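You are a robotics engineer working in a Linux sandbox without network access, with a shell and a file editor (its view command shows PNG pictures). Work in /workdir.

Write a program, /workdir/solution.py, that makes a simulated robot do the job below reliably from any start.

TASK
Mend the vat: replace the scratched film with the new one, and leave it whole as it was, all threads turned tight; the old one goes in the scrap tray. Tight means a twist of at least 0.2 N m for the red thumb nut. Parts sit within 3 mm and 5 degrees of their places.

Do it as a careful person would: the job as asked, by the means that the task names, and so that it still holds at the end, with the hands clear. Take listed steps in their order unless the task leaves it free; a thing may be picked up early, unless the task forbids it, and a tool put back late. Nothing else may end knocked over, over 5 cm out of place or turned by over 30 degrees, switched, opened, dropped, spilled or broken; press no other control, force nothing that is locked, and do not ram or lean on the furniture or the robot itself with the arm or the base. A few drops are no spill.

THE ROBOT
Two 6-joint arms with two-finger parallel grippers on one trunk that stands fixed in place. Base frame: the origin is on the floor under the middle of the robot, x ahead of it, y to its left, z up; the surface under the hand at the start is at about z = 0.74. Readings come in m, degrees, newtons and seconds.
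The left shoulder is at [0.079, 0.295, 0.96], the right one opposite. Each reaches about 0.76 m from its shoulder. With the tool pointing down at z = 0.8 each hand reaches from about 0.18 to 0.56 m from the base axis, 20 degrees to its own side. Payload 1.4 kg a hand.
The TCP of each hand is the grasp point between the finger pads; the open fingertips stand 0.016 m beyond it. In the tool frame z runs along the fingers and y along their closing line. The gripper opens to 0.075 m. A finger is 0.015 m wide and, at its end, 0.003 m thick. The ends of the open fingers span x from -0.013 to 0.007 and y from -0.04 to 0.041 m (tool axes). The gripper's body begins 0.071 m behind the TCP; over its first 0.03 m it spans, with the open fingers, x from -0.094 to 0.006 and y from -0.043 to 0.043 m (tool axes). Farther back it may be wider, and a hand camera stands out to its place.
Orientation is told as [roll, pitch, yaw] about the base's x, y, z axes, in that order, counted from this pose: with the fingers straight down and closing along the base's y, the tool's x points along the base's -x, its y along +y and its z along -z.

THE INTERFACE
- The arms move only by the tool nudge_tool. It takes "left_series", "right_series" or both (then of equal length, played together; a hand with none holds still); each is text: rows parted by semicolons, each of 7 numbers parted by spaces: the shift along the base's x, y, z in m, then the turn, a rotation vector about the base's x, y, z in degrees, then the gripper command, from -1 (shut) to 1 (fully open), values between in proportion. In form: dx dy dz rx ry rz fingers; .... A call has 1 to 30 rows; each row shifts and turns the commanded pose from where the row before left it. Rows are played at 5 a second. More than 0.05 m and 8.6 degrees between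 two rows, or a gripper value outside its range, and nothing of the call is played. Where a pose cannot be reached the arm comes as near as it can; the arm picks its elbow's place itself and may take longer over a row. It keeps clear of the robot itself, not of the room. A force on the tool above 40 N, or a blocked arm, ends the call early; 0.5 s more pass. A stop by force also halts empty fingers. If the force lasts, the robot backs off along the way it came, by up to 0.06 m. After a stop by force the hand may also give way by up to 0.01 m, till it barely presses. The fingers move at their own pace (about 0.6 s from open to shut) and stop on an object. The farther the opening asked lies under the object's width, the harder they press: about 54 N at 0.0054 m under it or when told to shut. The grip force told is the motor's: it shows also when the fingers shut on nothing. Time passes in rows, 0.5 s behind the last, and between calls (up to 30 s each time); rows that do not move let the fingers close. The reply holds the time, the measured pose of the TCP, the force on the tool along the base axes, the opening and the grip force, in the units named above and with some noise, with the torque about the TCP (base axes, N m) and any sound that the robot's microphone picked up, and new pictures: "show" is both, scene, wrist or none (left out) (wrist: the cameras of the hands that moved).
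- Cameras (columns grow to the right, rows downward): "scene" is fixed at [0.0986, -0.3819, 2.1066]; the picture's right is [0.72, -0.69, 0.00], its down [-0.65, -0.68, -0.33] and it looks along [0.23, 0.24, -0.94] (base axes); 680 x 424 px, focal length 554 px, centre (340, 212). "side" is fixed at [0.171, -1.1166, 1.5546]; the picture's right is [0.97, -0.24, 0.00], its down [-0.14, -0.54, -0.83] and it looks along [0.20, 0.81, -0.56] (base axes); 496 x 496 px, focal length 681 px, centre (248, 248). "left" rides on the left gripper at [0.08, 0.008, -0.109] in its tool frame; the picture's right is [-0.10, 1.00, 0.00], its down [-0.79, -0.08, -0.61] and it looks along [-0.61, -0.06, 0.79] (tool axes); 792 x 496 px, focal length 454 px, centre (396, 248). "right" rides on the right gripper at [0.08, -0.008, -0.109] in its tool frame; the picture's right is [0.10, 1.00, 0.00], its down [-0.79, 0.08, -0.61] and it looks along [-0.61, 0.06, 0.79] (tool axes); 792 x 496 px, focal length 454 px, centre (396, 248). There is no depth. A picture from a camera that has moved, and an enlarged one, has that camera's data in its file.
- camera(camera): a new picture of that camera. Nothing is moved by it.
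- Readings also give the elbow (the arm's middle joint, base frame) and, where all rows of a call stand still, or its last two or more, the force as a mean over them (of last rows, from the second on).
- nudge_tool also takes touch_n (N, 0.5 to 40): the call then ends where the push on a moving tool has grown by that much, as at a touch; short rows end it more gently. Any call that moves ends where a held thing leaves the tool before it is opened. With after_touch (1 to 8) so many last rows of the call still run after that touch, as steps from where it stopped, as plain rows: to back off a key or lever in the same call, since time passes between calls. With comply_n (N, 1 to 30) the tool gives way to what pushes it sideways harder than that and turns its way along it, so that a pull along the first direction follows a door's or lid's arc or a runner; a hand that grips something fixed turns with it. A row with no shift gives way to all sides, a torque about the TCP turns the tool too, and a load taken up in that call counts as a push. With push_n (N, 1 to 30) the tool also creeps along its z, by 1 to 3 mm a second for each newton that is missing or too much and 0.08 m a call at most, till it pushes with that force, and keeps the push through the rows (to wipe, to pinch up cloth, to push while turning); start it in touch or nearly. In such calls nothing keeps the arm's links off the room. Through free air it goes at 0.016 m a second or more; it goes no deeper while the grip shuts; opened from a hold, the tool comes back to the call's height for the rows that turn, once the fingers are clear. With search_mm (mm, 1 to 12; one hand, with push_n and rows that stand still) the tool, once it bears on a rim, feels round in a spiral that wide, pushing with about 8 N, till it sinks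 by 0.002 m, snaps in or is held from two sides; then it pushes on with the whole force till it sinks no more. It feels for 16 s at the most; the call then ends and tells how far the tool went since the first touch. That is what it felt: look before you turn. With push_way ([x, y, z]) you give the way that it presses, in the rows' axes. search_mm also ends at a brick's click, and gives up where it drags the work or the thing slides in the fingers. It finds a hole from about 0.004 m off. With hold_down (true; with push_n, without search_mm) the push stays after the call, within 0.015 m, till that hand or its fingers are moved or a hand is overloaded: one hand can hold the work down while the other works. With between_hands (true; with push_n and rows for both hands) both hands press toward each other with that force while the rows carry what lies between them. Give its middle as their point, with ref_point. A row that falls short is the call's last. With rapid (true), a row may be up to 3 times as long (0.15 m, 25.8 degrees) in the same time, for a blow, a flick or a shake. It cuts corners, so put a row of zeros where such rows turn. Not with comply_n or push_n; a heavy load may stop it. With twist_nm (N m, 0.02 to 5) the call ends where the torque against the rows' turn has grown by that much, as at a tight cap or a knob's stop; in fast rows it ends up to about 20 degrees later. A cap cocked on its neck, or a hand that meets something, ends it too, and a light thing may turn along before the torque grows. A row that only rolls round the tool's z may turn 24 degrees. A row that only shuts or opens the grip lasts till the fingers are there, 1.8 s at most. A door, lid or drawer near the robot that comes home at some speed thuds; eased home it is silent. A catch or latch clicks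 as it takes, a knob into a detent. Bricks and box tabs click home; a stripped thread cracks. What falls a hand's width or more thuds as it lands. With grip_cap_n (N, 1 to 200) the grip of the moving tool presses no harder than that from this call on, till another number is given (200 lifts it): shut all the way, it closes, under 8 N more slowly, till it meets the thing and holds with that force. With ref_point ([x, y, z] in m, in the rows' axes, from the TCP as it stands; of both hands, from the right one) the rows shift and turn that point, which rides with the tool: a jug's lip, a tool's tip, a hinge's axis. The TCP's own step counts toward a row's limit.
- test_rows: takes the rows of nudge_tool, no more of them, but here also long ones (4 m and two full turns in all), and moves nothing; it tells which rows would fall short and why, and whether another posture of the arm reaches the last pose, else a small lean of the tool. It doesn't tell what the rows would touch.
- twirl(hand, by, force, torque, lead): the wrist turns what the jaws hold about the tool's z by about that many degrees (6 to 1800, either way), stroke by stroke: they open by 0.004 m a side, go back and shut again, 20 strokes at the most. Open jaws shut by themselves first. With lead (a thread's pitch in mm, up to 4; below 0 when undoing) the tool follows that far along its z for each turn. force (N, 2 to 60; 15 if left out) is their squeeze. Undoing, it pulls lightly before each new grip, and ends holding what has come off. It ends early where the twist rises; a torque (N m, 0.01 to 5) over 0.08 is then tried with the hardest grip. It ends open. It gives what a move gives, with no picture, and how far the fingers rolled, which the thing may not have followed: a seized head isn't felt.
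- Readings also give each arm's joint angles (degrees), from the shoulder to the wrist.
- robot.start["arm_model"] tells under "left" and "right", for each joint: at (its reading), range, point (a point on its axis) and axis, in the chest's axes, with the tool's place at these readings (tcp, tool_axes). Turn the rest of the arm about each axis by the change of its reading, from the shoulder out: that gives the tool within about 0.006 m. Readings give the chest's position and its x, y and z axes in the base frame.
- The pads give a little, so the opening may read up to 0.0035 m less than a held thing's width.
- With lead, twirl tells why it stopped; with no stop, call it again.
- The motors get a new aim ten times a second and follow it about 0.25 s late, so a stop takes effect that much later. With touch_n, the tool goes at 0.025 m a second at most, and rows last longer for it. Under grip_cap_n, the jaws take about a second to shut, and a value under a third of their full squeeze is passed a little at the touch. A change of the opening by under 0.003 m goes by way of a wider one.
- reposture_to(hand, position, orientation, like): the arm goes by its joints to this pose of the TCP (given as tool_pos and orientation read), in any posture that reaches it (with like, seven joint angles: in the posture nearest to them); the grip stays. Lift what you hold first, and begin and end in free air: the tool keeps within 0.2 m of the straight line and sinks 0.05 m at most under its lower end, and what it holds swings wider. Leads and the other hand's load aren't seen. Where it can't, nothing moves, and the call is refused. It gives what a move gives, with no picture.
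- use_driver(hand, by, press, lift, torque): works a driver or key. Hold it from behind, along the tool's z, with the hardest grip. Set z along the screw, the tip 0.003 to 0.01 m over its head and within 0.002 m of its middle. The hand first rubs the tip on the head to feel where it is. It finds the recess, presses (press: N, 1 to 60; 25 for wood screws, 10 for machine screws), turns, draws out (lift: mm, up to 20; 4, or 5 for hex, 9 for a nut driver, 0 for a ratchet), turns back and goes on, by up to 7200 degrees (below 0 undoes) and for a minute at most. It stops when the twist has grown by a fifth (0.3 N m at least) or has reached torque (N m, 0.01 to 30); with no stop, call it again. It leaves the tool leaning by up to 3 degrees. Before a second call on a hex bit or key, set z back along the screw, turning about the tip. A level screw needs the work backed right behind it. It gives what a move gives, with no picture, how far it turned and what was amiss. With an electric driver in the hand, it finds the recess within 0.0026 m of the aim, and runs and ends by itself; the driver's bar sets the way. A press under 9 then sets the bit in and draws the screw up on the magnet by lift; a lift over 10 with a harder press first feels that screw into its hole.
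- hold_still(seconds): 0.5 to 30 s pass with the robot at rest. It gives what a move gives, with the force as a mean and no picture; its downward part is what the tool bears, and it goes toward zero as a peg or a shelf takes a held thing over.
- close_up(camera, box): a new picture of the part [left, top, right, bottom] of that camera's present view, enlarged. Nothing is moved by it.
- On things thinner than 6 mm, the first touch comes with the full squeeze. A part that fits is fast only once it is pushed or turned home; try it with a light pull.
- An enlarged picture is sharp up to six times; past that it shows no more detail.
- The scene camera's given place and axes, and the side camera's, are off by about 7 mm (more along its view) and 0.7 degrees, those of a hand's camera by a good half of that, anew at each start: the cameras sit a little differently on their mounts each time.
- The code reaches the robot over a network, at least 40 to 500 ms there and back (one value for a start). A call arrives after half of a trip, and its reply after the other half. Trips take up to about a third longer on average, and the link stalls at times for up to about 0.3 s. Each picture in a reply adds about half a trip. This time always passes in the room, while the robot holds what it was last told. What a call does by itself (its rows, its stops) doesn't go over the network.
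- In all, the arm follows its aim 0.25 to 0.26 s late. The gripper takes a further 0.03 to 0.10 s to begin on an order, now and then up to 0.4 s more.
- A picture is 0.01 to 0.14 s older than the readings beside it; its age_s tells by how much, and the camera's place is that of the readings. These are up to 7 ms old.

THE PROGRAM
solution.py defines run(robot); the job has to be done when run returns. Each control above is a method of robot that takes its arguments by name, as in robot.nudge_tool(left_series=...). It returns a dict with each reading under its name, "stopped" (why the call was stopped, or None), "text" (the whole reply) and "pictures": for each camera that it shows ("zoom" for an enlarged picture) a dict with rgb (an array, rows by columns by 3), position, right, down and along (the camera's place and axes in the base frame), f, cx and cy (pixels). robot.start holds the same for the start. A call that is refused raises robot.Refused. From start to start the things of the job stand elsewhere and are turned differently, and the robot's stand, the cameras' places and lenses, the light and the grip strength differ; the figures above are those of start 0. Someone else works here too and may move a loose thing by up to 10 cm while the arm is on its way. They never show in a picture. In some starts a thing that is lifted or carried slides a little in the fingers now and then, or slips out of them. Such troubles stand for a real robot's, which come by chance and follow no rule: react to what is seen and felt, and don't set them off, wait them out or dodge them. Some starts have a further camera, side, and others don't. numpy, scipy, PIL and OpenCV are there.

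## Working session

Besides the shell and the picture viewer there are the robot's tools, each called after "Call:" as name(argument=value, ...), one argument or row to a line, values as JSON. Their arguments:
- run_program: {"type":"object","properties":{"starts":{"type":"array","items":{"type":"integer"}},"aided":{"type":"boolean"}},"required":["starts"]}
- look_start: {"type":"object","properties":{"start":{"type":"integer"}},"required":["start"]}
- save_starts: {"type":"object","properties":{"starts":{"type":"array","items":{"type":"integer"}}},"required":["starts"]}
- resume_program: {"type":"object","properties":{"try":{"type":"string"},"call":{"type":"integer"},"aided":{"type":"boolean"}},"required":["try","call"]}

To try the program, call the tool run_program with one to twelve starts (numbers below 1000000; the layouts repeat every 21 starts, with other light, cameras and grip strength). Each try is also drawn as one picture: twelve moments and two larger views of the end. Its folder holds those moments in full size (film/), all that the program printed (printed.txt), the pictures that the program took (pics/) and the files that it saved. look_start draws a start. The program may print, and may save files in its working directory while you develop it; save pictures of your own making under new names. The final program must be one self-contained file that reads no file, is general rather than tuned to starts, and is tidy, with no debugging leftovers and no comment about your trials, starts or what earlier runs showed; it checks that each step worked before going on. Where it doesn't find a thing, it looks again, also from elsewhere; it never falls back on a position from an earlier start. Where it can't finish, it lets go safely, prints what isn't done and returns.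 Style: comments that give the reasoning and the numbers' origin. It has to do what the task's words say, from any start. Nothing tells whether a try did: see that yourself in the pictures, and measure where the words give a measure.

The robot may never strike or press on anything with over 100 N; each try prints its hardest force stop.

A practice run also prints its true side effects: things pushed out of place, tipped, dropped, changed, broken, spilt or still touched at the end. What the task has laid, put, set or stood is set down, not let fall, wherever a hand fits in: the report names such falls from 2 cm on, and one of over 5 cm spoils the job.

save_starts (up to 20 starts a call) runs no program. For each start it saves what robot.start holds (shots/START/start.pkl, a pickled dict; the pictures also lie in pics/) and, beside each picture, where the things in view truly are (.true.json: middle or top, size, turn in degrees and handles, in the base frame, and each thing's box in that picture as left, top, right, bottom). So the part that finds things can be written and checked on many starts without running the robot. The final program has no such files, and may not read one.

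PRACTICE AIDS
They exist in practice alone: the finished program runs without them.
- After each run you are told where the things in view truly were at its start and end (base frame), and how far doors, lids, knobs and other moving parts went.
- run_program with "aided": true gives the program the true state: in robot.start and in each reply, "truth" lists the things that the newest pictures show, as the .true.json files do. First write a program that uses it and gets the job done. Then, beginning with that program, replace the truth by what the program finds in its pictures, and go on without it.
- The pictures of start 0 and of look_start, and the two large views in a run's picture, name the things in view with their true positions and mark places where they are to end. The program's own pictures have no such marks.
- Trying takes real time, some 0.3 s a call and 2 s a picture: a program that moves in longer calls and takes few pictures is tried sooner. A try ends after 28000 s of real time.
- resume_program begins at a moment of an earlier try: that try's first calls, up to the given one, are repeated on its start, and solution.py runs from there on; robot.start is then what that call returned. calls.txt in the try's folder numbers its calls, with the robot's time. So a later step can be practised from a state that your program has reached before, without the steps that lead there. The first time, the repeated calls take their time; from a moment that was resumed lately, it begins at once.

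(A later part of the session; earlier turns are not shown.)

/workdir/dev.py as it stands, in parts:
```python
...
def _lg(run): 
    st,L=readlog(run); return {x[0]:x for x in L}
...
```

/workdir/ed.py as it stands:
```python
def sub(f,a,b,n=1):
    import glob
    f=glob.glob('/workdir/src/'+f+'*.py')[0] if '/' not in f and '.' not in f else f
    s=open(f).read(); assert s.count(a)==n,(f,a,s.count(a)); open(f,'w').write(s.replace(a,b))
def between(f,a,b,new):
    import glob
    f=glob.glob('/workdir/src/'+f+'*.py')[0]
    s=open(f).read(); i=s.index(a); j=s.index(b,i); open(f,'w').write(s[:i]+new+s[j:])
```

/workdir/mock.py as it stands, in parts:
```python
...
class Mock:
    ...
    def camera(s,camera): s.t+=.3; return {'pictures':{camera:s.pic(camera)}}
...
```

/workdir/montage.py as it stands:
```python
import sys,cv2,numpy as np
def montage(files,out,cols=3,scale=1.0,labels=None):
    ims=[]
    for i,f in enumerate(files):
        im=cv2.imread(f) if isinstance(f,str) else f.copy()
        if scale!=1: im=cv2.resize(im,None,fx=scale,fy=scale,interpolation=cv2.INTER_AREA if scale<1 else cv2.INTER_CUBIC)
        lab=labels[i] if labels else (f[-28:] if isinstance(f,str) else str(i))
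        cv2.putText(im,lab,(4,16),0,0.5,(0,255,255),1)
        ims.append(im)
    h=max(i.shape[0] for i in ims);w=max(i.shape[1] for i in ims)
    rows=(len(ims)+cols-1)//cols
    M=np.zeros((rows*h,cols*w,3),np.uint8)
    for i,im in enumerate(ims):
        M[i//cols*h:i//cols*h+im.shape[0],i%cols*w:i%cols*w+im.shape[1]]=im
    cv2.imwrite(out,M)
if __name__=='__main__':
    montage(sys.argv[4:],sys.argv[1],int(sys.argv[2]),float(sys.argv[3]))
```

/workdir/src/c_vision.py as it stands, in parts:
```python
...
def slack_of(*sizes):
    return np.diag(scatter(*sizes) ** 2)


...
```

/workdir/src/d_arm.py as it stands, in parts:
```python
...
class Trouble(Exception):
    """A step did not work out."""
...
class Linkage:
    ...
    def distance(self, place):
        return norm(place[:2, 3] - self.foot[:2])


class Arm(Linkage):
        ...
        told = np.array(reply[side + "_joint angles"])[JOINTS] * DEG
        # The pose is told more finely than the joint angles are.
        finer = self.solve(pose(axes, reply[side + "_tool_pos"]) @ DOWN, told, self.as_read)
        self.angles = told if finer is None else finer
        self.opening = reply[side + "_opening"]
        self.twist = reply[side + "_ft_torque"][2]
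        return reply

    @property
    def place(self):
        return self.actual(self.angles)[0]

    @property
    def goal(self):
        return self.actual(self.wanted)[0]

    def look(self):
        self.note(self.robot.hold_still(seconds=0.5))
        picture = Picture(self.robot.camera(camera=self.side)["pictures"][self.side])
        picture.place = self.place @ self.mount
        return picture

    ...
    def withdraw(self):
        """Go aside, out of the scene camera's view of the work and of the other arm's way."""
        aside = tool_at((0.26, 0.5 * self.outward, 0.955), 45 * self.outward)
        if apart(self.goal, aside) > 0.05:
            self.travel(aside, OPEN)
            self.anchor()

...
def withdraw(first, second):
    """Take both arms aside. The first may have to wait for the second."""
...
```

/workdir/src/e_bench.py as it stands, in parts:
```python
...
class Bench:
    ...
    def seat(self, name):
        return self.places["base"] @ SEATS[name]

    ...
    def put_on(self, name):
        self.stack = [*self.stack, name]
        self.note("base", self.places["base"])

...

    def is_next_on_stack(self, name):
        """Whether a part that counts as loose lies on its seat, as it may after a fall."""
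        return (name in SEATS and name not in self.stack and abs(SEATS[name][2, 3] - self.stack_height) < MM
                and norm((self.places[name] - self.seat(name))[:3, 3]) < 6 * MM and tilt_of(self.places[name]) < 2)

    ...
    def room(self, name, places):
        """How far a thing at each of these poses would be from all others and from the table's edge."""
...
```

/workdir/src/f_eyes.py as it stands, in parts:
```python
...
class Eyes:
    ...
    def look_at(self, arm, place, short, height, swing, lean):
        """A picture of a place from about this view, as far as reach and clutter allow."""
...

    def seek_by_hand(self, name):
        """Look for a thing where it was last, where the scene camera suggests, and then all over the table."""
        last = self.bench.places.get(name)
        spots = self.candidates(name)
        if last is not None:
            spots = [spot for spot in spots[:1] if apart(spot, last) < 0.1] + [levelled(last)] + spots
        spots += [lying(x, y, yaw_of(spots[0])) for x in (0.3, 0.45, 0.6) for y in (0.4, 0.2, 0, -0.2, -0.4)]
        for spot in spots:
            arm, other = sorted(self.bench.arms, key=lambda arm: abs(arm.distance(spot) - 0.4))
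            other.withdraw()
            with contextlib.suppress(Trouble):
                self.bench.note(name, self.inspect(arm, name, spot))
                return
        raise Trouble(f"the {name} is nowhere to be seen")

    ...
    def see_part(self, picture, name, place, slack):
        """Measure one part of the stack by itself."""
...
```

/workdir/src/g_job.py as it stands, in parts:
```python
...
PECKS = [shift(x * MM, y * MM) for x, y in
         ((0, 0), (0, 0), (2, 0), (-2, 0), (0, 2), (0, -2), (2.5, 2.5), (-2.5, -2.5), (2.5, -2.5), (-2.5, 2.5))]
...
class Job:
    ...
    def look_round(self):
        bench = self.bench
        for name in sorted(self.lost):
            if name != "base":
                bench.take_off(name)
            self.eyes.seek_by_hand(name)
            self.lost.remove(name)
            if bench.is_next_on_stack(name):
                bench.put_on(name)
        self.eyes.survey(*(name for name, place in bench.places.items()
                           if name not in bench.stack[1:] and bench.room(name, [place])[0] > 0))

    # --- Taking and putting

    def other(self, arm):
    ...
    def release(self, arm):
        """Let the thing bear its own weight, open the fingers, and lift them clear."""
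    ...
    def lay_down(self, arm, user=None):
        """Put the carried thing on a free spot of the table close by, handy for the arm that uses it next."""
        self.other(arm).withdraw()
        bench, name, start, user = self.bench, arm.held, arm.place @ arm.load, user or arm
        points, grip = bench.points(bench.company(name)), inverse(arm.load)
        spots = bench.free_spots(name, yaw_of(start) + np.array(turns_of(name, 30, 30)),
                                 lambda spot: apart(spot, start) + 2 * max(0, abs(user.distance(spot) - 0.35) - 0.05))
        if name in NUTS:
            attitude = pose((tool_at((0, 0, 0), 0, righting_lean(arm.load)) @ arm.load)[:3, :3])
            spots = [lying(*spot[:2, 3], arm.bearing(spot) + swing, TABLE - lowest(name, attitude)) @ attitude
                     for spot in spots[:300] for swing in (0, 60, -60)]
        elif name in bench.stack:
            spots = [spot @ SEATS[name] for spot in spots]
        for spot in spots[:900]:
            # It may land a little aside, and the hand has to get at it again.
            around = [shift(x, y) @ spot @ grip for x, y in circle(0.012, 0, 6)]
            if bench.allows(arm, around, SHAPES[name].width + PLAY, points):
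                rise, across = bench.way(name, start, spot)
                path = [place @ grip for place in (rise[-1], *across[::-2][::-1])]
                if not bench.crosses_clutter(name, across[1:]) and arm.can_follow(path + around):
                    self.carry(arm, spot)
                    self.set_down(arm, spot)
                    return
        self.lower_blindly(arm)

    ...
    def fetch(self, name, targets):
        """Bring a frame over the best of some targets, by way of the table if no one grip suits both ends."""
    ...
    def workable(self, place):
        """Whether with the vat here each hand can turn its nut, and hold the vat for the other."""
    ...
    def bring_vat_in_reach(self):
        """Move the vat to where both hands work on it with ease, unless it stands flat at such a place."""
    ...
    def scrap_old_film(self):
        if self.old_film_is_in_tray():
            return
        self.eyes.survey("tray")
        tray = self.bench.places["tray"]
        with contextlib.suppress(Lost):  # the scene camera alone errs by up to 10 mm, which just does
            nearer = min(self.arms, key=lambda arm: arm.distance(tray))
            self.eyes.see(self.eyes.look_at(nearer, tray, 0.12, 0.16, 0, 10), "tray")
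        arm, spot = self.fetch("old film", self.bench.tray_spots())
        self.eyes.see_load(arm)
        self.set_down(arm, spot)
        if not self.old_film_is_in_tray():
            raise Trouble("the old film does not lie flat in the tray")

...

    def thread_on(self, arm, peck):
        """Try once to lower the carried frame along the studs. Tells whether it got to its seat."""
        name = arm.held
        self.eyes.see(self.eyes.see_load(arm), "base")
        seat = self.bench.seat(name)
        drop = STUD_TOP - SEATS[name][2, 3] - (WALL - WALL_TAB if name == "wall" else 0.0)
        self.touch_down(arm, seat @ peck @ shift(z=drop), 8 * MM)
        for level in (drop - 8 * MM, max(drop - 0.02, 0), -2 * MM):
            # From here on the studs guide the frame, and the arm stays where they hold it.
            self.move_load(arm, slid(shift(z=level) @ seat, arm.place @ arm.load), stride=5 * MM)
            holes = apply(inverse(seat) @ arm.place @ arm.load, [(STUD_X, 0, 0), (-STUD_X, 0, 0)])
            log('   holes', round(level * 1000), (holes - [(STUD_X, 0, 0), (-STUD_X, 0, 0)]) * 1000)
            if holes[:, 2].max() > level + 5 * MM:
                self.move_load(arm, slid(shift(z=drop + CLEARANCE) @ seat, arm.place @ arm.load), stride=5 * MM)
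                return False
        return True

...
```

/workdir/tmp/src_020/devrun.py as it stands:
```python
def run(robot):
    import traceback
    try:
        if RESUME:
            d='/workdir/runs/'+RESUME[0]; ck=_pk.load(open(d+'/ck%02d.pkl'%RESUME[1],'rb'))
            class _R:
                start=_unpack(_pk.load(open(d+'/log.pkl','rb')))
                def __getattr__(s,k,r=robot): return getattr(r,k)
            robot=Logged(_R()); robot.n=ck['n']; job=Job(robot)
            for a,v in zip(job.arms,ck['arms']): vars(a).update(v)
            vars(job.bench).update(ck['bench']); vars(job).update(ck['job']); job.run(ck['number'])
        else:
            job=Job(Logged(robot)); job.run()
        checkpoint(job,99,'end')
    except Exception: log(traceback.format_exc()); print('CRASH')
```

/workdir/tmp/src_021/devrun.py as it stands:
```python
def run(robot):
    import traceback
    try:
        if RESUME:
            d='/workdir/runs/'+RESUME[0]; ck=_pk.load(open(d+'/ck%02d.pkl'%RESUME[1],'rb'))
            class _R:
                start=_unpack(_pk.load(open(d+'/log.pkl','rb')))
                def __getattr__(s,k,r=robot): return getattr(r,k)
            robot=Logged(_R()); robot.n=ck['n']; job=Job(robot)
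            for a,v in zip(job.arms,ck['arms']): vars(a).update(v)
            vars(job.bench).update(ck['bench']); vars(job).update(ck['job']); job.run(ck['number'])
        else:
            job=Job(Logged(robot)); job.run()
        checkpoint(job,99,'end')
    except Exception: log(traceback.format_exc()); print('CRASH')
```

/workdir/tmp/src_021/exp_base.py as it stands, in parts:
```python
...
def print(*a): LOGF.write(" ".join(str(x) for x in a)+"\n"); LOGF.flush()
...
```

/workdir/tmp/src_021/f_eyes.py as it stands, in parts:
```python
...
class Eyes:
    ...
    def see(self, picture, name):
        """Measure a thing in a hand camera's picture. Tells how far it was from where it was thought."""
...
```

```bash
cd /workdir; python3 - <<'E'
from ed import *
sub('f_','''    def seek_by_hand(self, name):''','''    def glance(self, name):
        """Measure a thing with the nearer hand's camera. Gives the picture."""
        place = self.bench.places[name]
        arm, other = sorted(self.bench.arms, key=lambda arm: arm.distance(place))
        other.withdraw()
        picture = self.look_at(arm, place, 0.12, 0.16, 0, 10)
        self.see(picture, name)
        return picture

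    def seek_by_hand(self, name):''')
between('g_','        tray = self.bench.places["tray"]\n        with contextlib','        arm, spot = self.fetch("old film"','''        with contextlib.suppress(Lost):  # the scene camera alone errs by up to 10 mm, which just does
            self.eyes.glance("tray")
''')
between('g_','''        if name in bench.stack:
            return
        arm, _ =''','    def thread_on','''        if name in bench.stack:
            picture = self.eyes.glance("base")
        else:
            arm, _ = self.fetch(name, [bench.seat(name)])
            if not any(self.thread_on(arm, peck) for peck in PECKS):
                raise Trouble(f"the {name} does not go onto the studs")
            bench.put_on(name)
            self.release(arm)
            picture = arm.look()
            self.eyes.see(picture, "base")
        self.eyes.see_part(picture, name, bench.seat(name), slack_of(1, 0.5, 0.2, 0.5))

''')
sub('g_','''bench.room(name, [place])[0] > 0))
''','''bench.room(name, [place])[0] > 0))
        if self.home is not None and bench.is_untouched and not self.workable(bench.places["base"]):
            self.bring_vat_in_reach()
''')
sub('e_','''    def is_next_on_stack''','''    @property
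    def is_untouched(self):
        return "old film" in self.stack and not any(self.undone.values())

    def is_next_on_stack''')
E
cat > tmp/tight.py <<'E'
exec(open('/workdir/dev.py').read())
for d in sorted(glob.glob(f'/workdir/runs/{sys.argv[1]}_start*')):
    L=None; o=[]
    for l in open(d+'/out.txt'):
        w=l.split()
        if l.startswith('== STEP') and o: print(d[-2:],*o); o=[]
        if ' tighten ' in l:
            L=L or _lg(d); r=L[int(w[0])][3]; n=sorted([x for x in r.get('truth',[]) if 'nut' in x['name']],key=lambda x:x['centre'][1]*(-1 if w[2]=='l' else 1))
            o.append(w[2]*(not o)+f"{w[-3]}"+(f"@{n[0]['yaw']:.0f}" if n else ''))
E
python3 tmp/tight.py 021 | cut -c1-200 | head -20; grep -h "^part.*nut" runs/021_start{43,44,50}/out.txt | cut -c1-80 | tail -16
```

```text
43 r0.08@-46 0.19@-50 0.09@-53 0.08@-57 0.11@-61 0.13@-66 0.12@-69 0.14@-73 0.14@-77 0.14@-81 0.06@-85 0.13@-89 0.11@-93 0.09@-97 0.12@-101 0.5@-103 0.76@-103
43 l0.0@-147 0.07@-150 0.33@-152 0.36@-152 0.34@-152 0.3@-152 0.44@-152 0.57@-152
44 r0.11@-26 0.09@-30 0.15@-34 0.13@-38 0.08@-42 0.17@-46 0.11@-50 0.14@-53 0.11@-57 0.3@-61 0.48@-61 0.48@-61 0.6@-62
44 l0.0@151 0.07@147 0.03@143 0.59@142
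50 r0.19@-9 0.11@-13 0.13@-16 0.11@-20 0.14@-24 0.16@-28 0.12@-32 0.47@-34 0.47@-34 0.54@-34
50 l0.23@121 0.49@121 0.72@121
55 r0.06@-8 0.04@-12 0.12@-16 0.12@-20 0.13@-24 0.11@-28 0.11@-32 0.1@-36 0.08@-40 0.12@-44 0.07@-48 0.15@-52 0.12@-56 0.53@-58
55 l0.04@90 0.08@86 0.67@86
56 r0.12@-32 0.11@-35 0.09@-39 0.12@-43 0.15@-47 0.16@-51 0.15@-55 0.13@-59 0.12@-63 0.58@-64
56 l0.04@148 0.09@144 0.29@143 0.37@143 0.52@143
61 r0.16@-91 0.15@-95 0.09@-99 0.11@-103 0.1@-107 0.13@-111 0.19@-115 0.11@-119 0.12@-123 0.11@-127 0.13@-131 0.1@-135 0.53@-137
61 l0.28@122 0.46@122 0.57@122
62 r0.14@-42 0.06@-46 0.08@-50 0.09@-54 0.11@-58 0.15@-62 0.09@-66 0.05@-70 0.38@-73 0.48@-73 0.61@-73
62 l0.03@-153 0.44@-154 0.51@-154
part 105 left nut 0.71 191 [ 0.09 -0.3 0.1 -0. -0. 0. ]
part 175 right nut 0.77 186 [ 0.08 -0.22 0.05 0. -0. 0. ]
part 469 left nut 0.74 190 [ 0.83 -0.19 0.1 -0. 0. 0. ]
part 500 left nut 0.77 175 [-0.46 0.47 1.67 -0.01 -0. 0. ]
part 518 right nut 0.77 180 [0.56 0.03 0.02 0. 0. 0. ]
part 575 right nut 0.79 190 [ 0.45 -0.18 -0.33 0. 0. 0. ]
part 593 left nut 0.72 192 [ 0.64 -1.06 0.06 -0. 0. 0. ]
part 611 left nut 0.73 188 [ 0.72 -0.65 0.31 -0. 0.01 0. ]
part 103 left nut 0.76 188 [ 0.06 -0.24 -0.01 -0. 0.01 0. ]
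part 174 right nut 0.73 184 [ 0.21 -0.21 0.15 0. 0.01 0. ]
part 468 left nut 0.75 188 [-0.1 -0.81 0.02 0. 0. 0. ]
part 500 left nut 0.76 187 [-0.55 -0.01 1.2 -0. -0.01 0. ]
part 515 right nut 0.73 187 [ 0.06 0.25 0.12 0. -0. 0. ]
part 569 right nut 0.78 188 [ 0.61 -0.09 0.63 0. 0.01 0. ]
part 585 left nut 0.75 190 [ 0.28 -0.7 -0.01 -0. 0. -0. ]
part 602 left nut 0.76 191 [ 0.37 -0.07 -0.08 -0. 0.01 0. ]
```

```bash
cd /workdir; for s in 43 44 50 55 56 61 62; do awk '/STEP 15/{p=1} /STEP 18/{p=0} p&&/STEP/{printf "\n  "} p&&/ undone /{printf "%s%s:%s ", $3,$5,$(NF-2)} p&&/torque grew/{printf "! "}' runs/021_start$s/out.txt; done | cut -c1-220; echo; for s in 43 44 50; do awk '/STEP 5/{p=1} /STEP 7/{p=0} p&&/STEP/{printf "\n  "} p&&/ undone /{printf "%s%s:%s ", $3,$5,$(NF-2)}' runs/021_start$s/out.txt; done | cut -c1-220
```

```text
  l4.89:0.07 l4.33:0.03 l3.78:0.06 l3.22:0.01 l2.67:0.01 l2.11:-0.03 l1.56:-0.02 l1.00:0.04 
  r4.89:-0.01 r4.33:0.03 r3.78:-0.02 r3.22:0.01 r2.67:0.03 r2.11:-0.01 r1.56:0.02 r1.00:-0.01 r0.44:-0.05 r-0.11:0.02 ! r-0.11:-0.08 ! r-0.11:-0.03 
  l0.44:0.04 ! l0.44:-0.03 
  l4.89:0.03 l4.33:-0.04 l3.78:0.04 l3.22:-0.01 l2.67:0.08 l2.11:0.0 l1.56:0.04 l1.00:0.0 
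  r4.89:0.03 r4.33:0.04 r3.78:-0.06 r3.22:0.01 r2.67:0.06 r2.11:-0.02 r1.56:0.04 r1.00:0.02 r0.44:-0.06 r-0.11:0.03 ! r-0.11:-0.06 
  l0.44:0.07 ! l0.44:-0.05 
  l4.89:0.04 l4.33:0.02 l3.78:-0.02 l3.22:0.03 l2.67:0.02 l2.11:0.06 l1.56:0.04 l1.00:0.02 
  r4.89:-0.03 r4.33:-0.02 r3.78:0.02 r3.22:0.04 r2.67:0.03 r2.11:0.02 r1.56:0.03 r1.00:0.03 r0.44:-0.02 r-0.11:0.01 ! r-0.11:-0.05 
  l0.44:0.06 ! l0.44:-0.02 
  l4.89:0.04 l4.33:-0.05 l3.78:0.02 l3.22:0.04 l2.67:0.03 l2.11:0.0 l1.56:0.09 l1.00:0.01 
  r4.89:0.05 r4.33:0.05 r3.78:0.03 r3.22:0.03 r2.67:-0.01 r2.11:0.02 r1.56:0.03 r1.00:-0.02 r0.44:0.0 r-0.11:0.08 ! r-0.11:-0.04 
  l0.44:0.02 ! l0.44:-0.06 
  l4.89:0.02 l4.33:0.01 l3.78:0.04 l3.22:-0.02 l2.67:0.04 l2.11:0.01 l1.56:0.02 l1.00:0.04 
  r4.89:-0.02 r4.33:0.06 r3.78:0.03 r3.22:0.03 r2.67:0.04 r2.11:-0.06 r1.56:-0.05 r1.00:0.0 r0.44:0.04 r-0.11:0.07 ! r-0.11:-0.05 
  l0.44:0.06 ! l0.44:-0.01 
  l4.89:0.06 l4.33:0.01 l3.78:0.06 l3.22:0.01 l2.67:0.03 l2.11:-0.02 l1.56:-0.01 l1.00:0.03 
  r4.89:-0.04 r4.33:0.07 r3.78:0.01 r3.22:0.03 r2.67:0.01 r2.11:0.06 r1.56:0.02 r1.00:0.02 r0.44:0.01 r-0.11:0.02 ! r-0.11:-0.08 
  l0.44:0.07 ! l0.44:-0.03 
  l4.89:-0.02 l4.33:0.06 l3.78:0.0 l3.22:0.04 l2.67:0.02 l2.11:0.03 l1.56:-0.01 l1.00:0.03 
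  r5.33:0.0 r5.00:0.06 r4.67:0.05 r4.33:0.03 r4.00:0.04 r3.67:-0.02 r3.33:0.03 r3.00:0.0 r2.67:-0.01 r2.33:0.01 r2.00:0.02 r1.67:0.06 r1.33:0.03 r1.00:0.06 r0.67:0.0 r0.33:0.03 r0.00:0.02 r-0.33:0.08 ! r-0.33:0.0 
  l0.44:-0.01 ! l0.44:-0.02 


  l0.56:-0.04 l1.11:-0.02 l1.67:0.03 l2.22:-0.01 l2.78:-0.02 l3.33:-0.02 l3.89:-0.02 l4.44:-0.01 l5.00:-0.03 l5.56:-0.02 l6.11:0.04 l6.67:-0.04 
  r0.56:0.03 r1.11:-0.06 r1.67:-0.05 r2.22:0.0 r2.78:-0.02 r3.33:0.01 r3.89:-0.04 r4.44:0.0 r5.00:-0.05 r5.56:-0.04 r6.11:-0.05 r6.67:0.03 
  l0.56:0.0 l1.11:-0.01 l1.67:-0.03 l2.22:-0.01 l2.78:-0.02 l3.33:-0.09 l3.89:-0.04 l4.44:0.03 l5.00:0.0 l5.56:-0.02 l6.11:0.02 l6.67:0.02 
  r0.56:-0.02 r1.11:0.02 r1.67:-0.05 r2.22:-0.02 r2.78:-0.02 r3.33:-0.02 r3.89:-0.04 r4.44:-0.02 r5.00:-0.04 r5.56:-0.03 r6.11:-0.03 r6.67:0.02 
  l0.56:-0.01 l1.11:-0.08 l1.67:-0.03 l2.22:0.05 l2.78:0.06 l3.33:-0.01 l3.89:-0.02 l4.44:-0.04 l5.00:-0.03 l5.56:-0.04 l6.11:0.01 l6.67:-0.01 
  r0.56:-0.01 r1.11:-0.06 r1.67:-0.02 r2.22:-0.04 r2.78:-0.01 r3.33:-0.03 r3.89:-0.03 r4.44:-0.04 r5.00:-0.01 r5.56:-0.02 r6.11:0.01 r6.67:0.01 
```

```bash
cd /workdir; python3 tmp/tight.py 020 | cut -c1-200 | head -14; ls runs | head -24 | tr '\n' ' '; for s in 26 27 28 35; do awk '/STEP 13/{p=1} /STEP 18/{p=0} p&&/STEP/{printf "\n  "} p&&/ undone /{printf "%s%s:%s ", $3,$5,$(NF-2)} p&&/torque grew/{printf "! "}' runs/020_start$s/out.txt; done | cut -c1-220; echo; wc -l runs/016*/out.txt; tail -70 runs/016*/out.txt | cut -c1-190
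```

```text
26 l0.02@6 0.05@2 0.0@-2 0.01@-6 0.07@-10 0.07@-14 0.11@-18 0.05@-22 0.03@-26 0.06@-30 0.05@-34 0.06@-38 0.08@-42 0.07@-46 0.07@-64 0.01@-68 0.35@-69 0.64@-70
27 l0.05@25 0.02@20 0.06@17 0.07@13 0.09@9 0.05@5 0.07@1 0.08@-3 0.08@-7 0.06@-11 0.05@-15 0.06@-19 0.03@-24 0.03@-27 0.06@-53 0.07@-57 0.07@-61 0.1@-65 0.09@-69 0.24@-72 0.71@-72
28 l0.05@-61 0.03@-65 0.05@-69 0.04@-73 0.07@-77 0.06@-81 0.0@-85 0.09@-88 0.06@-93 0.11@-97 0.06@-100 0.09@-105 0.04@-109 0.1@-113 0.06@-154 0.11@-157 0.09@-162 0.07@-166 0.03@-169 0.07@-173 0.07@-17
29 l0.04@-65 0.05@-68 0.43@-70
32 l0.03@-10 0.04@-14 0.05@-18 0.06@-22 0.04@-26 0.06@-30 0.06@-33 0.08@-38 0.06@-42 0.06@-46 0.05@-49 0.08@-53 0.09@-57 0.04@-61 0.06@-86 0.01@-90 0.06@-94 0.18@-98 0.54@-98
33 l0.05@-1 0.06@-5 0.04@-9 0.07@-13 0.02@-17 0.05@-21 0.07@-25 0.1@-29 0.04@-33 0.09@-37 0.08@-41 0.13@-45 0.14@-49 0.07@-53 0.06@-78 -0.01@-82 0.19@-86 0.5@-86
35 l0.02@51 0.08@47 0.04@43 0.05@39 -0.03@35 0.08@31 0.08@27 0.09@23 0.02@19 0.05@15 0.07@11 0.09@7 0.04@3 0.08@0 0.07@-31 0.07@-35 0.03@-39 0.07@-43 0.08@-47 0.03@-51 0.07@-55 0.36@-57 0.54@-57
35 r0.09@119 0.1@116 0.1@112 0.06@108 0.11@104 0.1@100 0.11@96 0.08@92 0.13@88 0.1@84 0.12@80 0.13@76 0.08@72 0.13@68 0.11@63 0.09@59 0.07@55 0.17@51 0.1@47 0.11@43 0.11@39 0.11@35 0.19@31 0.13@27 0.1
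36 l0.06@22 0.03@18 -0.01@14 0.09@10 0.08@7 0.05@2 0.03@-2 0.03@-6 0.08@-10 0.03@-13 0.04@-17 0.03@-21 0.09@-25 0.08@-29 0.06@-53 0.05@-57 0.08@-61 0.58@-62
39 l0.03@35 0.01@31 0.05@27 0.02@23 0.1@19 0.13@15 0.01@11 0.09@7 0.03@3 0.08@-1 0.07@-5 0.06@-9 0.09@-13 0.06@-17 0.07@-33 0.05@-37 0.06@-41 0.1@-45 0.16@-49 0.09@-53 0.05@-57 0.07@-61 0.05@-65 0.04@
003_start8 004_start8 005_start12 005_start14 005_start19 005_start9 006_start8 007_start8 008_start8 009_start8 010_start8 011_start8 011_start9 012_start8 013_start9 014_start9 015_start12 015_start14 015_start15 015_start19 015_start2 015_start9 016_start12 016_start14 
  
  
  
  r4.89:0.03 r4.33:0.01 r3.78:0.02 r3.22:0.04 r2.67:0.02 r2.11:0.04 r1.56:0.04 r1.00:0.02 r0.44:0.07 ! r0.44:-0.01 ! r0.44:-0.08 ! r0.44:-0.08 
  
  
  

   95 runs/016_start12/out.txt
   87 runs/016_start14/out.txt
   78 runs/016_start15/out.txt
   39 runs/016_start19/out.txt
   47 runs/016_start9/out.txt
  346 totaltail: option used in invalid context -- 7
```

```bash
cd /workdir; tail -n 62 runs/016_start12/out.txt | cut -c1-170; grep STEP runs/020_start35/out.txt | sed -n 12,20p | cut -c1-60;  for s in 26 27 28 29 35; do awk '/STEP 12/{p=1} /STEP 18/{p=0} p&&/STEP/{printf "\n  "} p&&/ undone /{printf "%s%s:%s ", $3,$5,$(NF-2)} p&&/torque grew/{printf "! "}' runs/020_start$s/out.txt; done | cut -c1-220 | grep :
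```

```text
settle 11 [-1.95 0.17 -1.72 0.16 0.22 -0.06] [ 0.37 -0.28 -0.62 0.43 0.12 -0.12]
70 165.6 down miss [-3. 0.6 0.59 0.04 0.15 -0.17] F [ 0.1 -0.1 2.2] [ 0.13 0.17 -0.02] o 0.0252 50.9
NUT down [0.463, 0.216, 0.811] -145.0 0 vat [0.399, 0.136, 0.784] -128.0 0 hand [459.05 206.49 818.8 ]
72 171.9 started miss [-1.88 2.1 0.79 0.17 0.31 0.35] F [ 0.3 -0.5 -0.8] [-0.05 -0.06 -0.01] o 0.0252 51.0
NUT [0.463, 0.216, 0.811] 35.0 0 vat [0.399, 0.136, 0.784] -128.0 0 hand [461.99 215.97 819. ]
NUT released [0.463, 0.216, 0.811] 35.0 0 vat [0.399, 0.136, 0.784] -128.0 0 hand [461.48 216.27 819.9 ]
78 184.2 in 6.0 real 12 miss [-0.68 1.59 -1.53 -0.16 0.18 0.7 ] F [3.3 0. 0.8] [-0.07 0.16 -0.01] o 0.0255 20.1
NUT [0.463, 0.216, 0.81] -144.0 0 vat [0.399, 0.136, 0.784] -128.0 0 hand [461.68 215.47 820.18]
81 192.7 in 5.5 real 10 miss [-1.48 1.4 -2.22 -0.22 0.4 0.16] F [-3.4 -0.2 0.5] [-0.02 -0.03 -0.01] o 0.0255 19.9
83 201.4 in 5.0 real 15 miss [-1.3 2.3 -2.03 -0.36 0.23 0.41] F [0. 0.3 0.5] [0.04 0.12 0.04] o 0.0255 19.3
85 209.9 in 4.5 real 13 miss [-1. 2.49 -1.33 -0.46 0.25 0.41] F [ 3.4 -0.7 -0.5] [ 0.02 -0.03 0.01] o 0.0255 18.5
NUT [0.462, 0.216, 0.809] 36.0 0 vat [0.399, 0.136, 0.784] -128.0 0 hand [461.36 216.36 818.89]
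88 218.7 in 4.0 real 12 miss [-1.3 2.39 -1.82 -0.61 0.48 0.57] F [ 1.3 -0.6 -0.3] [-0.01 0.19 0.03] o 0.0255 18.7
90 227.2 in 3.5 real 12 miss [-2.11 1.99 -2.12 -0.9 0.54 0.67] F [-2.6 0.1 -0.3] [0.05 0.11 0.01] o 0.0255 18.8
92 235.8 in 3.0 real 14 miss [-1.42 2.4 -1.92 -0.73 0.41 0.39] F [0.5 0. 0.4] [-0.04 0.04 0.02] o 0.0255 19.2
NUT [0.462, 0.217, 0.807] -145.0 0 vat [0.399, 0.136, 0.784] -128.0 0 hand [460.95 216.27 816.79]
95 243.9 in 2.5 real 14 miss [-2.42 1.61 -2.62 -0.8 0.52 0.57] F [-0.1 -0.5 -0.4] [-0.05 0.14 0. ] o 0.0255 19.0
97 252.2 in 2.0 real 13 miss [-1.82 1.61 -2.12 -0.8 0.53 0.37] F [ 4. -0.5 -0.1] [ 0.1 0.31 -0.04] o 0.0255 18.8
99 260.1 in 1.5 real 13 miss [-2.21 2.2 -2.01 -0.84 0.83 0.5 ] F [-1.1 -1.4 0. ] [-0.01 0. 0.03] o 0.0255 19.6
NUT [0.462, 0.217, 0.806] 35.0 0 vat [0.399, 0.137, 0.784] -128.0 0 hand [460.16 216.07 815.21]
!! 102 nudge_tool ['stopped:stopped in row 9 (left hand): the torque grew by the amount asked; the commanded pose is now the measured one', 'stopped in row 9 (left hand):
102 268.4 in 1.0 real 14 miss [0. 0. 0. 0. 0. 0.] F [ 0.7 -0.5 0.9] [-0.02 0. -0.17] o 0.0255 19.3
NUT [0.462, 0.217, 0.805] -134.0 0 vat [0.399, 0.136, 0.784] -128.0 0 hand [459.69 214.58 814.77]
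!! 105 nudge_tool ['stopped:stopped in row 2 (left hand): the torque grew by the amount asked; the commanded pose is now the measured one', 'stopped in row 2 (left hand):
105 274.1 in 0.5 real 3 miss [0. 0. 0. 0. 0. 0.] F [-0.8 -0.5 -0.1] [ 0. 0.02 -0.17] o 0.0263 19.1
NUT [0.462, 0.217, 0.805] -133.0 0 vat [0.399, 0.136, 0.784] -128.0 0 hand [457.05 204.01 816.19]
!! 108 nudge_tool ['stopped:stopped in row 2 (left hand): the torque grew by the amount asked; the commanded pose is now the measured one', 'stopped in row 2 (left hand):
108 281.2 in 0.0 real 4 miss [0. 0. 0. 0. 0. 0.] F [-0.5 1.5 -0.3] [-0.04 0.15 -0.16] o 0.0259 14.0
NUT [0.463, 0.216, 0.805] -124.0 0 vat [0.399, 0.136, 0.784] -129.0 0 hand [458.31 206.52 814.32]
NUT final [0.463, 0.216, 0.805] -123.0 0 vat [0.4, 0.136, 0.784] -129.0 0 hand [457.59 207.84 814.6 ]
115 293.5 57 miss [-1.44 0.61 -0.61 0.25 0.66 1.41] F [-1.8 1.3 0. ] [ 0.01 -0.22 0.06] o 0.0255 51.0
NUT [0.463, 0.216, 0.805] -125.0 0 vat [0.4, 0.136, 0.784] -129.0 0 hand [457.09 207.63 814.6 ]
117 295.1 54 miss [-1.52 0.35 -0.61 0.31 0.48 1.79] F [ 0.7 -0.1 -0.5] [0.05 0.11 0.13] o 0.0255 51.2
NUT [0.463, 0.216, 0.805] -128.0 0 vat [0.4, 0.136, 0.784] -129.0 0 hand [456.87 207.53 814.6 ]
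119 296.8 51 miss [-1.1 0.76 -0.62 0.15 0.54 2.08] F [-2.1 0.3 0.1] [-0.01 -0.17 0.12] o 0.0255 51.6
NUT [0.463, 0.216, 0.805] -131.0 0 vat [0.4, 0.136, 0.784] -129.0 0 hand [457.15 208.1 814.59]
121 298.4 48 miss [-1.19 0.68 -0.62 0.12 0.45 2.16] F [ 1.3 -0.8 0.4] [0.1 0.2 0.22] o 0.0255 50.8
NUT [0.463, 0.216, 0.805] -133.0 0 vat [0.4, 0.136, 0.784] -129.0 0 hand [456.93 208.19 814.59]
123 300.1 45 miss [-1.28 0.69 -0.62 0.04 0.57 2.57] F [-1.4 0.4 0. ] [-0.05 -0.12 0.21] o 0.0255 51.4
NUT [0.463, 0.216, 0.805] -136.0 0 vat [0.4, 0.136, 0.784] -129.0 0 hand [456.72 208.37 814.59]
125 301.8 42 miss [-1.28 0.19 -0.53 -0. 0.49 2.85] F [ 0.1 -0.6 -0.3] [0.17 0.28 0.3 ] o 0.0255 51.0
NUT [0.463, 0.216, 0.805] -138.0 0 vat [0.4, 0.136, 0.784] -129.0 0 hand [456.61 208.07 814.68]
127 303.4 39 miss [-1.49 0.09 -0.62 0.07 0.59 2.87] F [ 0.3 -0.1 0. ] [0.06 0.14 0.28] o 0.0255 50.9
NUT [0.463, 0.216, 0.805] -141.0 0 vat [0.4, 0.136, 0.784] -129.0 0 hand [456.3 208.15 814.59]
129 305.1 36 miss [-1.52 0.67 -0.72 0.05 0.64 3.07] F [-0.5 -0.6 -0.2] [0.08 0.07 0.31] o 0.0255 51.2
NUT [0.464, 0.216, 0.805] -144.0 0 vat [0.4, 0.136, 0.784] -129.0 0 hand [456.18 208.93 814.49]
131 306.7 33 miss [-1.54 0.36 -0.52 0.04 0.69 3.28] F [ 0.8 -0.5 0.1] [0.12 0.13 0.32] o 0.0255 51.0
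NUT [0.464, 0.216, 0.805] -147.0 0 vat [0.4, 0.136, 0.784] -129.0 0 hand [456.08 208.82 814.7 ]
133 308.4 30 miss [-1.09 0.44 -0.62 0.06 0.65 3.08] F [-0.7 -0.5 -0.3] [0.08 0.05 0.33] o 0.0255 51.0
NUT [0.464, 0.216, 0.805] -147.0 0 vat [0.4, 0.136, 0.784] -129.0 0 hand [456.46 209.1 814.59]
135 310.1 27 miss [-0.94 0.52 -0.62 0.05 0.69 3.78] F [-0.1 -1.4 -0.5] [0.1 0.03 0.44] o 0.0252 50.8
NUT [0.464, 0.216, 0.805] -147.0 0 vat [0.4, 0.136, 0.784] -129.0 0 hand [456.55 209.38 814.59]
137 311.7 24 miss [-0.21 -0. -0.44 -0.09 0.5 4.44] F [ 1.4 -1.5 0.2] [0.1 0.1 0.52] o 0.0252 51.4
NUT [0.464, 0.215, 0.805] -147.0 0 vat [0.4, 0.136, 0.784] -129.0 0 hand [457.23 209.07 814.77]
139 313.3 21 miss [ 1.19 1.15 -0.35 -0.25 0.31 5.5 ] F [ 0.1 -2.1 -0.2] [0.13 0.1 0.77] o 0.0255 50.7
NUT [0.465, 0.215, 0.805] -147.0 0 vat [0.401, 0.136, 0.784] -129.0 0 hand [458.6 210.44 814.86]
141 315.0 18 miss [ 1.09 -0.35 -0.78 -0.43 0.05 5.66] F [ 0.1 -0.4 0.4] [0.08 0.07 0.69] o 0.0255 50.9
NUT [0.465, 0.215, 0.805] -147.0 0 vat [0.401, 0.135, 0.784] -129.0 0 hand [458.48 209.15 814.44]
143 316.6 15 miss [ 1.79 -0.48 -0.49 -0.44 -0.17 5.86] F [ 2. -0.9 -0.2] [0.09 0.14 0.71] o 0.0255 51.3
NUT [0.465, 0.215, 0.805] -147.0 0 vat [0.401, 0.135, 0.784] -129.0 0 hand [459.16 209.23 814.72]
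145 318.3 12 miss [ 2.28 -0.22 -0.59 -0.4 -0.18 5.58] F [ 0.4 -1.5 -0.2] [0.14 0.07 0.67] o 0.0259 51.3
NUT [0.465, 0.215, 0.805] -147.0 0 vat [0.401, 0.136, 0.784] -129.0 0 hand [459.64 209.71 814.62]
== STEP 11 put on the wall call 391 t 686.9 real 1235
== STEP 12 screw the left nut tight call 415 t 730.4 real 12
== STEP 13 screw the right nut tight call 526 t 940.9 real 1
== STEP 14 put the vat back call 681 t 1237.2 real 2624
== STEP 15 check the result call 681 t 1237.2 real 2624
== STEP 99 end call 689 t 1252.8 real 2636
  l4.89:0.01 l4.33:0.0 l3.78:0.04 l3.22:0.04 l2.67:0.01 l2.11:-0.01 l1.56:0.05 l1.00:0.04 l0.44:0.04 l-0.11:0.09 ! l-0.11:-0.04 ! l-0.11:-0.01 
  l4.89:0.05 l4.33:0.03 l3.78:0.05 l3.22:0.04 l2.67:0.05 l2.11:0.03 l1.56:-0.02 l1.00:-0.02 l0.44:0.02 l-0.11:0.04 ! l-0.11:-0.08 ! l-0.11:-0.04 
  l4.89:0.05 l4.33:0.02 l3.78:0.06 l3.22:0.04 l2.67:0.01 l2.11:0.05 l1.56:0.03 l1.00:0.02 l0.44:0.01 l-0.11:0.01 ! l-0.11:-0.05 ! l-0.11:-0.05 
  l4.89:0.05 l4.33:0.05 l3.78:0.06 l3.22:0.05 l2.67:0.02 l2.11:0.02 l1.56:0.01 l1.00:0.05 l0.44:0.06 l-0.11:0.05 ! l-0.11:-0.09 
  l4.89:0.05 l4.33:0.01 l3.78:0.0 l3.22:0.03 l2.67:0.05 l2.11:-0.02 l1.56:-0.03 l1.00:0.02 l0.44:0.01 l-0.11:0.07 ! l-0.11:-0.05 ! l-0.11:-0.08 
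  r4.89:0.03 r4.33:0.01 r3.78:0.02 r3.22:0.04 r2.67:0.02 r2.11:0.04 r1.56:0.04 r1.00:0.02 r0.44:0.07 ! r0.44:-0.01 ! r0.44:-0.08 ! r0.44:-0.08 
```

```bash
cd /workdir && ls && wc -l src/* && cat mk.sh && cat mk_all.sh
```

```text
__pycache__
dev.py
ed.py
mk.sh
mk_all.sh
mock.py
montage.py
pics
runs
shots
solution.py
src
start0
tmp
   119 src/a_geom.py
   225 src/b_shapes.py
   222 src/c_vision.py
   316 src/d_arm.py
    54 src/devlog.py
    15 src/devrun.py
   289 src/e_bench.py
    45 src/exp_base.py
   227 src/f_eyes.py
   589 src/g_job.py
    42 src/kin0.py
   109 src/vis0.py
  2252 total
#!/bin/bash
# build the development version: [CAP=seconds,troubles] ./mk.sh [run_folder step]
cd /workdir; (cat src/[a-z]_*.py src/devlog.py src/devrun.py; echo "CAP=[${CAP:-3600,5}]"; if [ -n "$1" ]; then echo "RESUME=('$1',$2)"; else echo "RESUME=None"; fi) > solution.py; python3 -m py_compile solution.py
#!/bin/bash
cd /workdir; printf "%s\n" "$@" | xargs -P2 -I{} sh -c 'timeout 280 python3 mock.py {} 2>&1 | tail -4 | cut -c1-200 | uniq -c; grep -E "MOCK [^N]" tmp/mock{}/out.txt | cut -c1-30 | sort | uniq -c | head -4'
```

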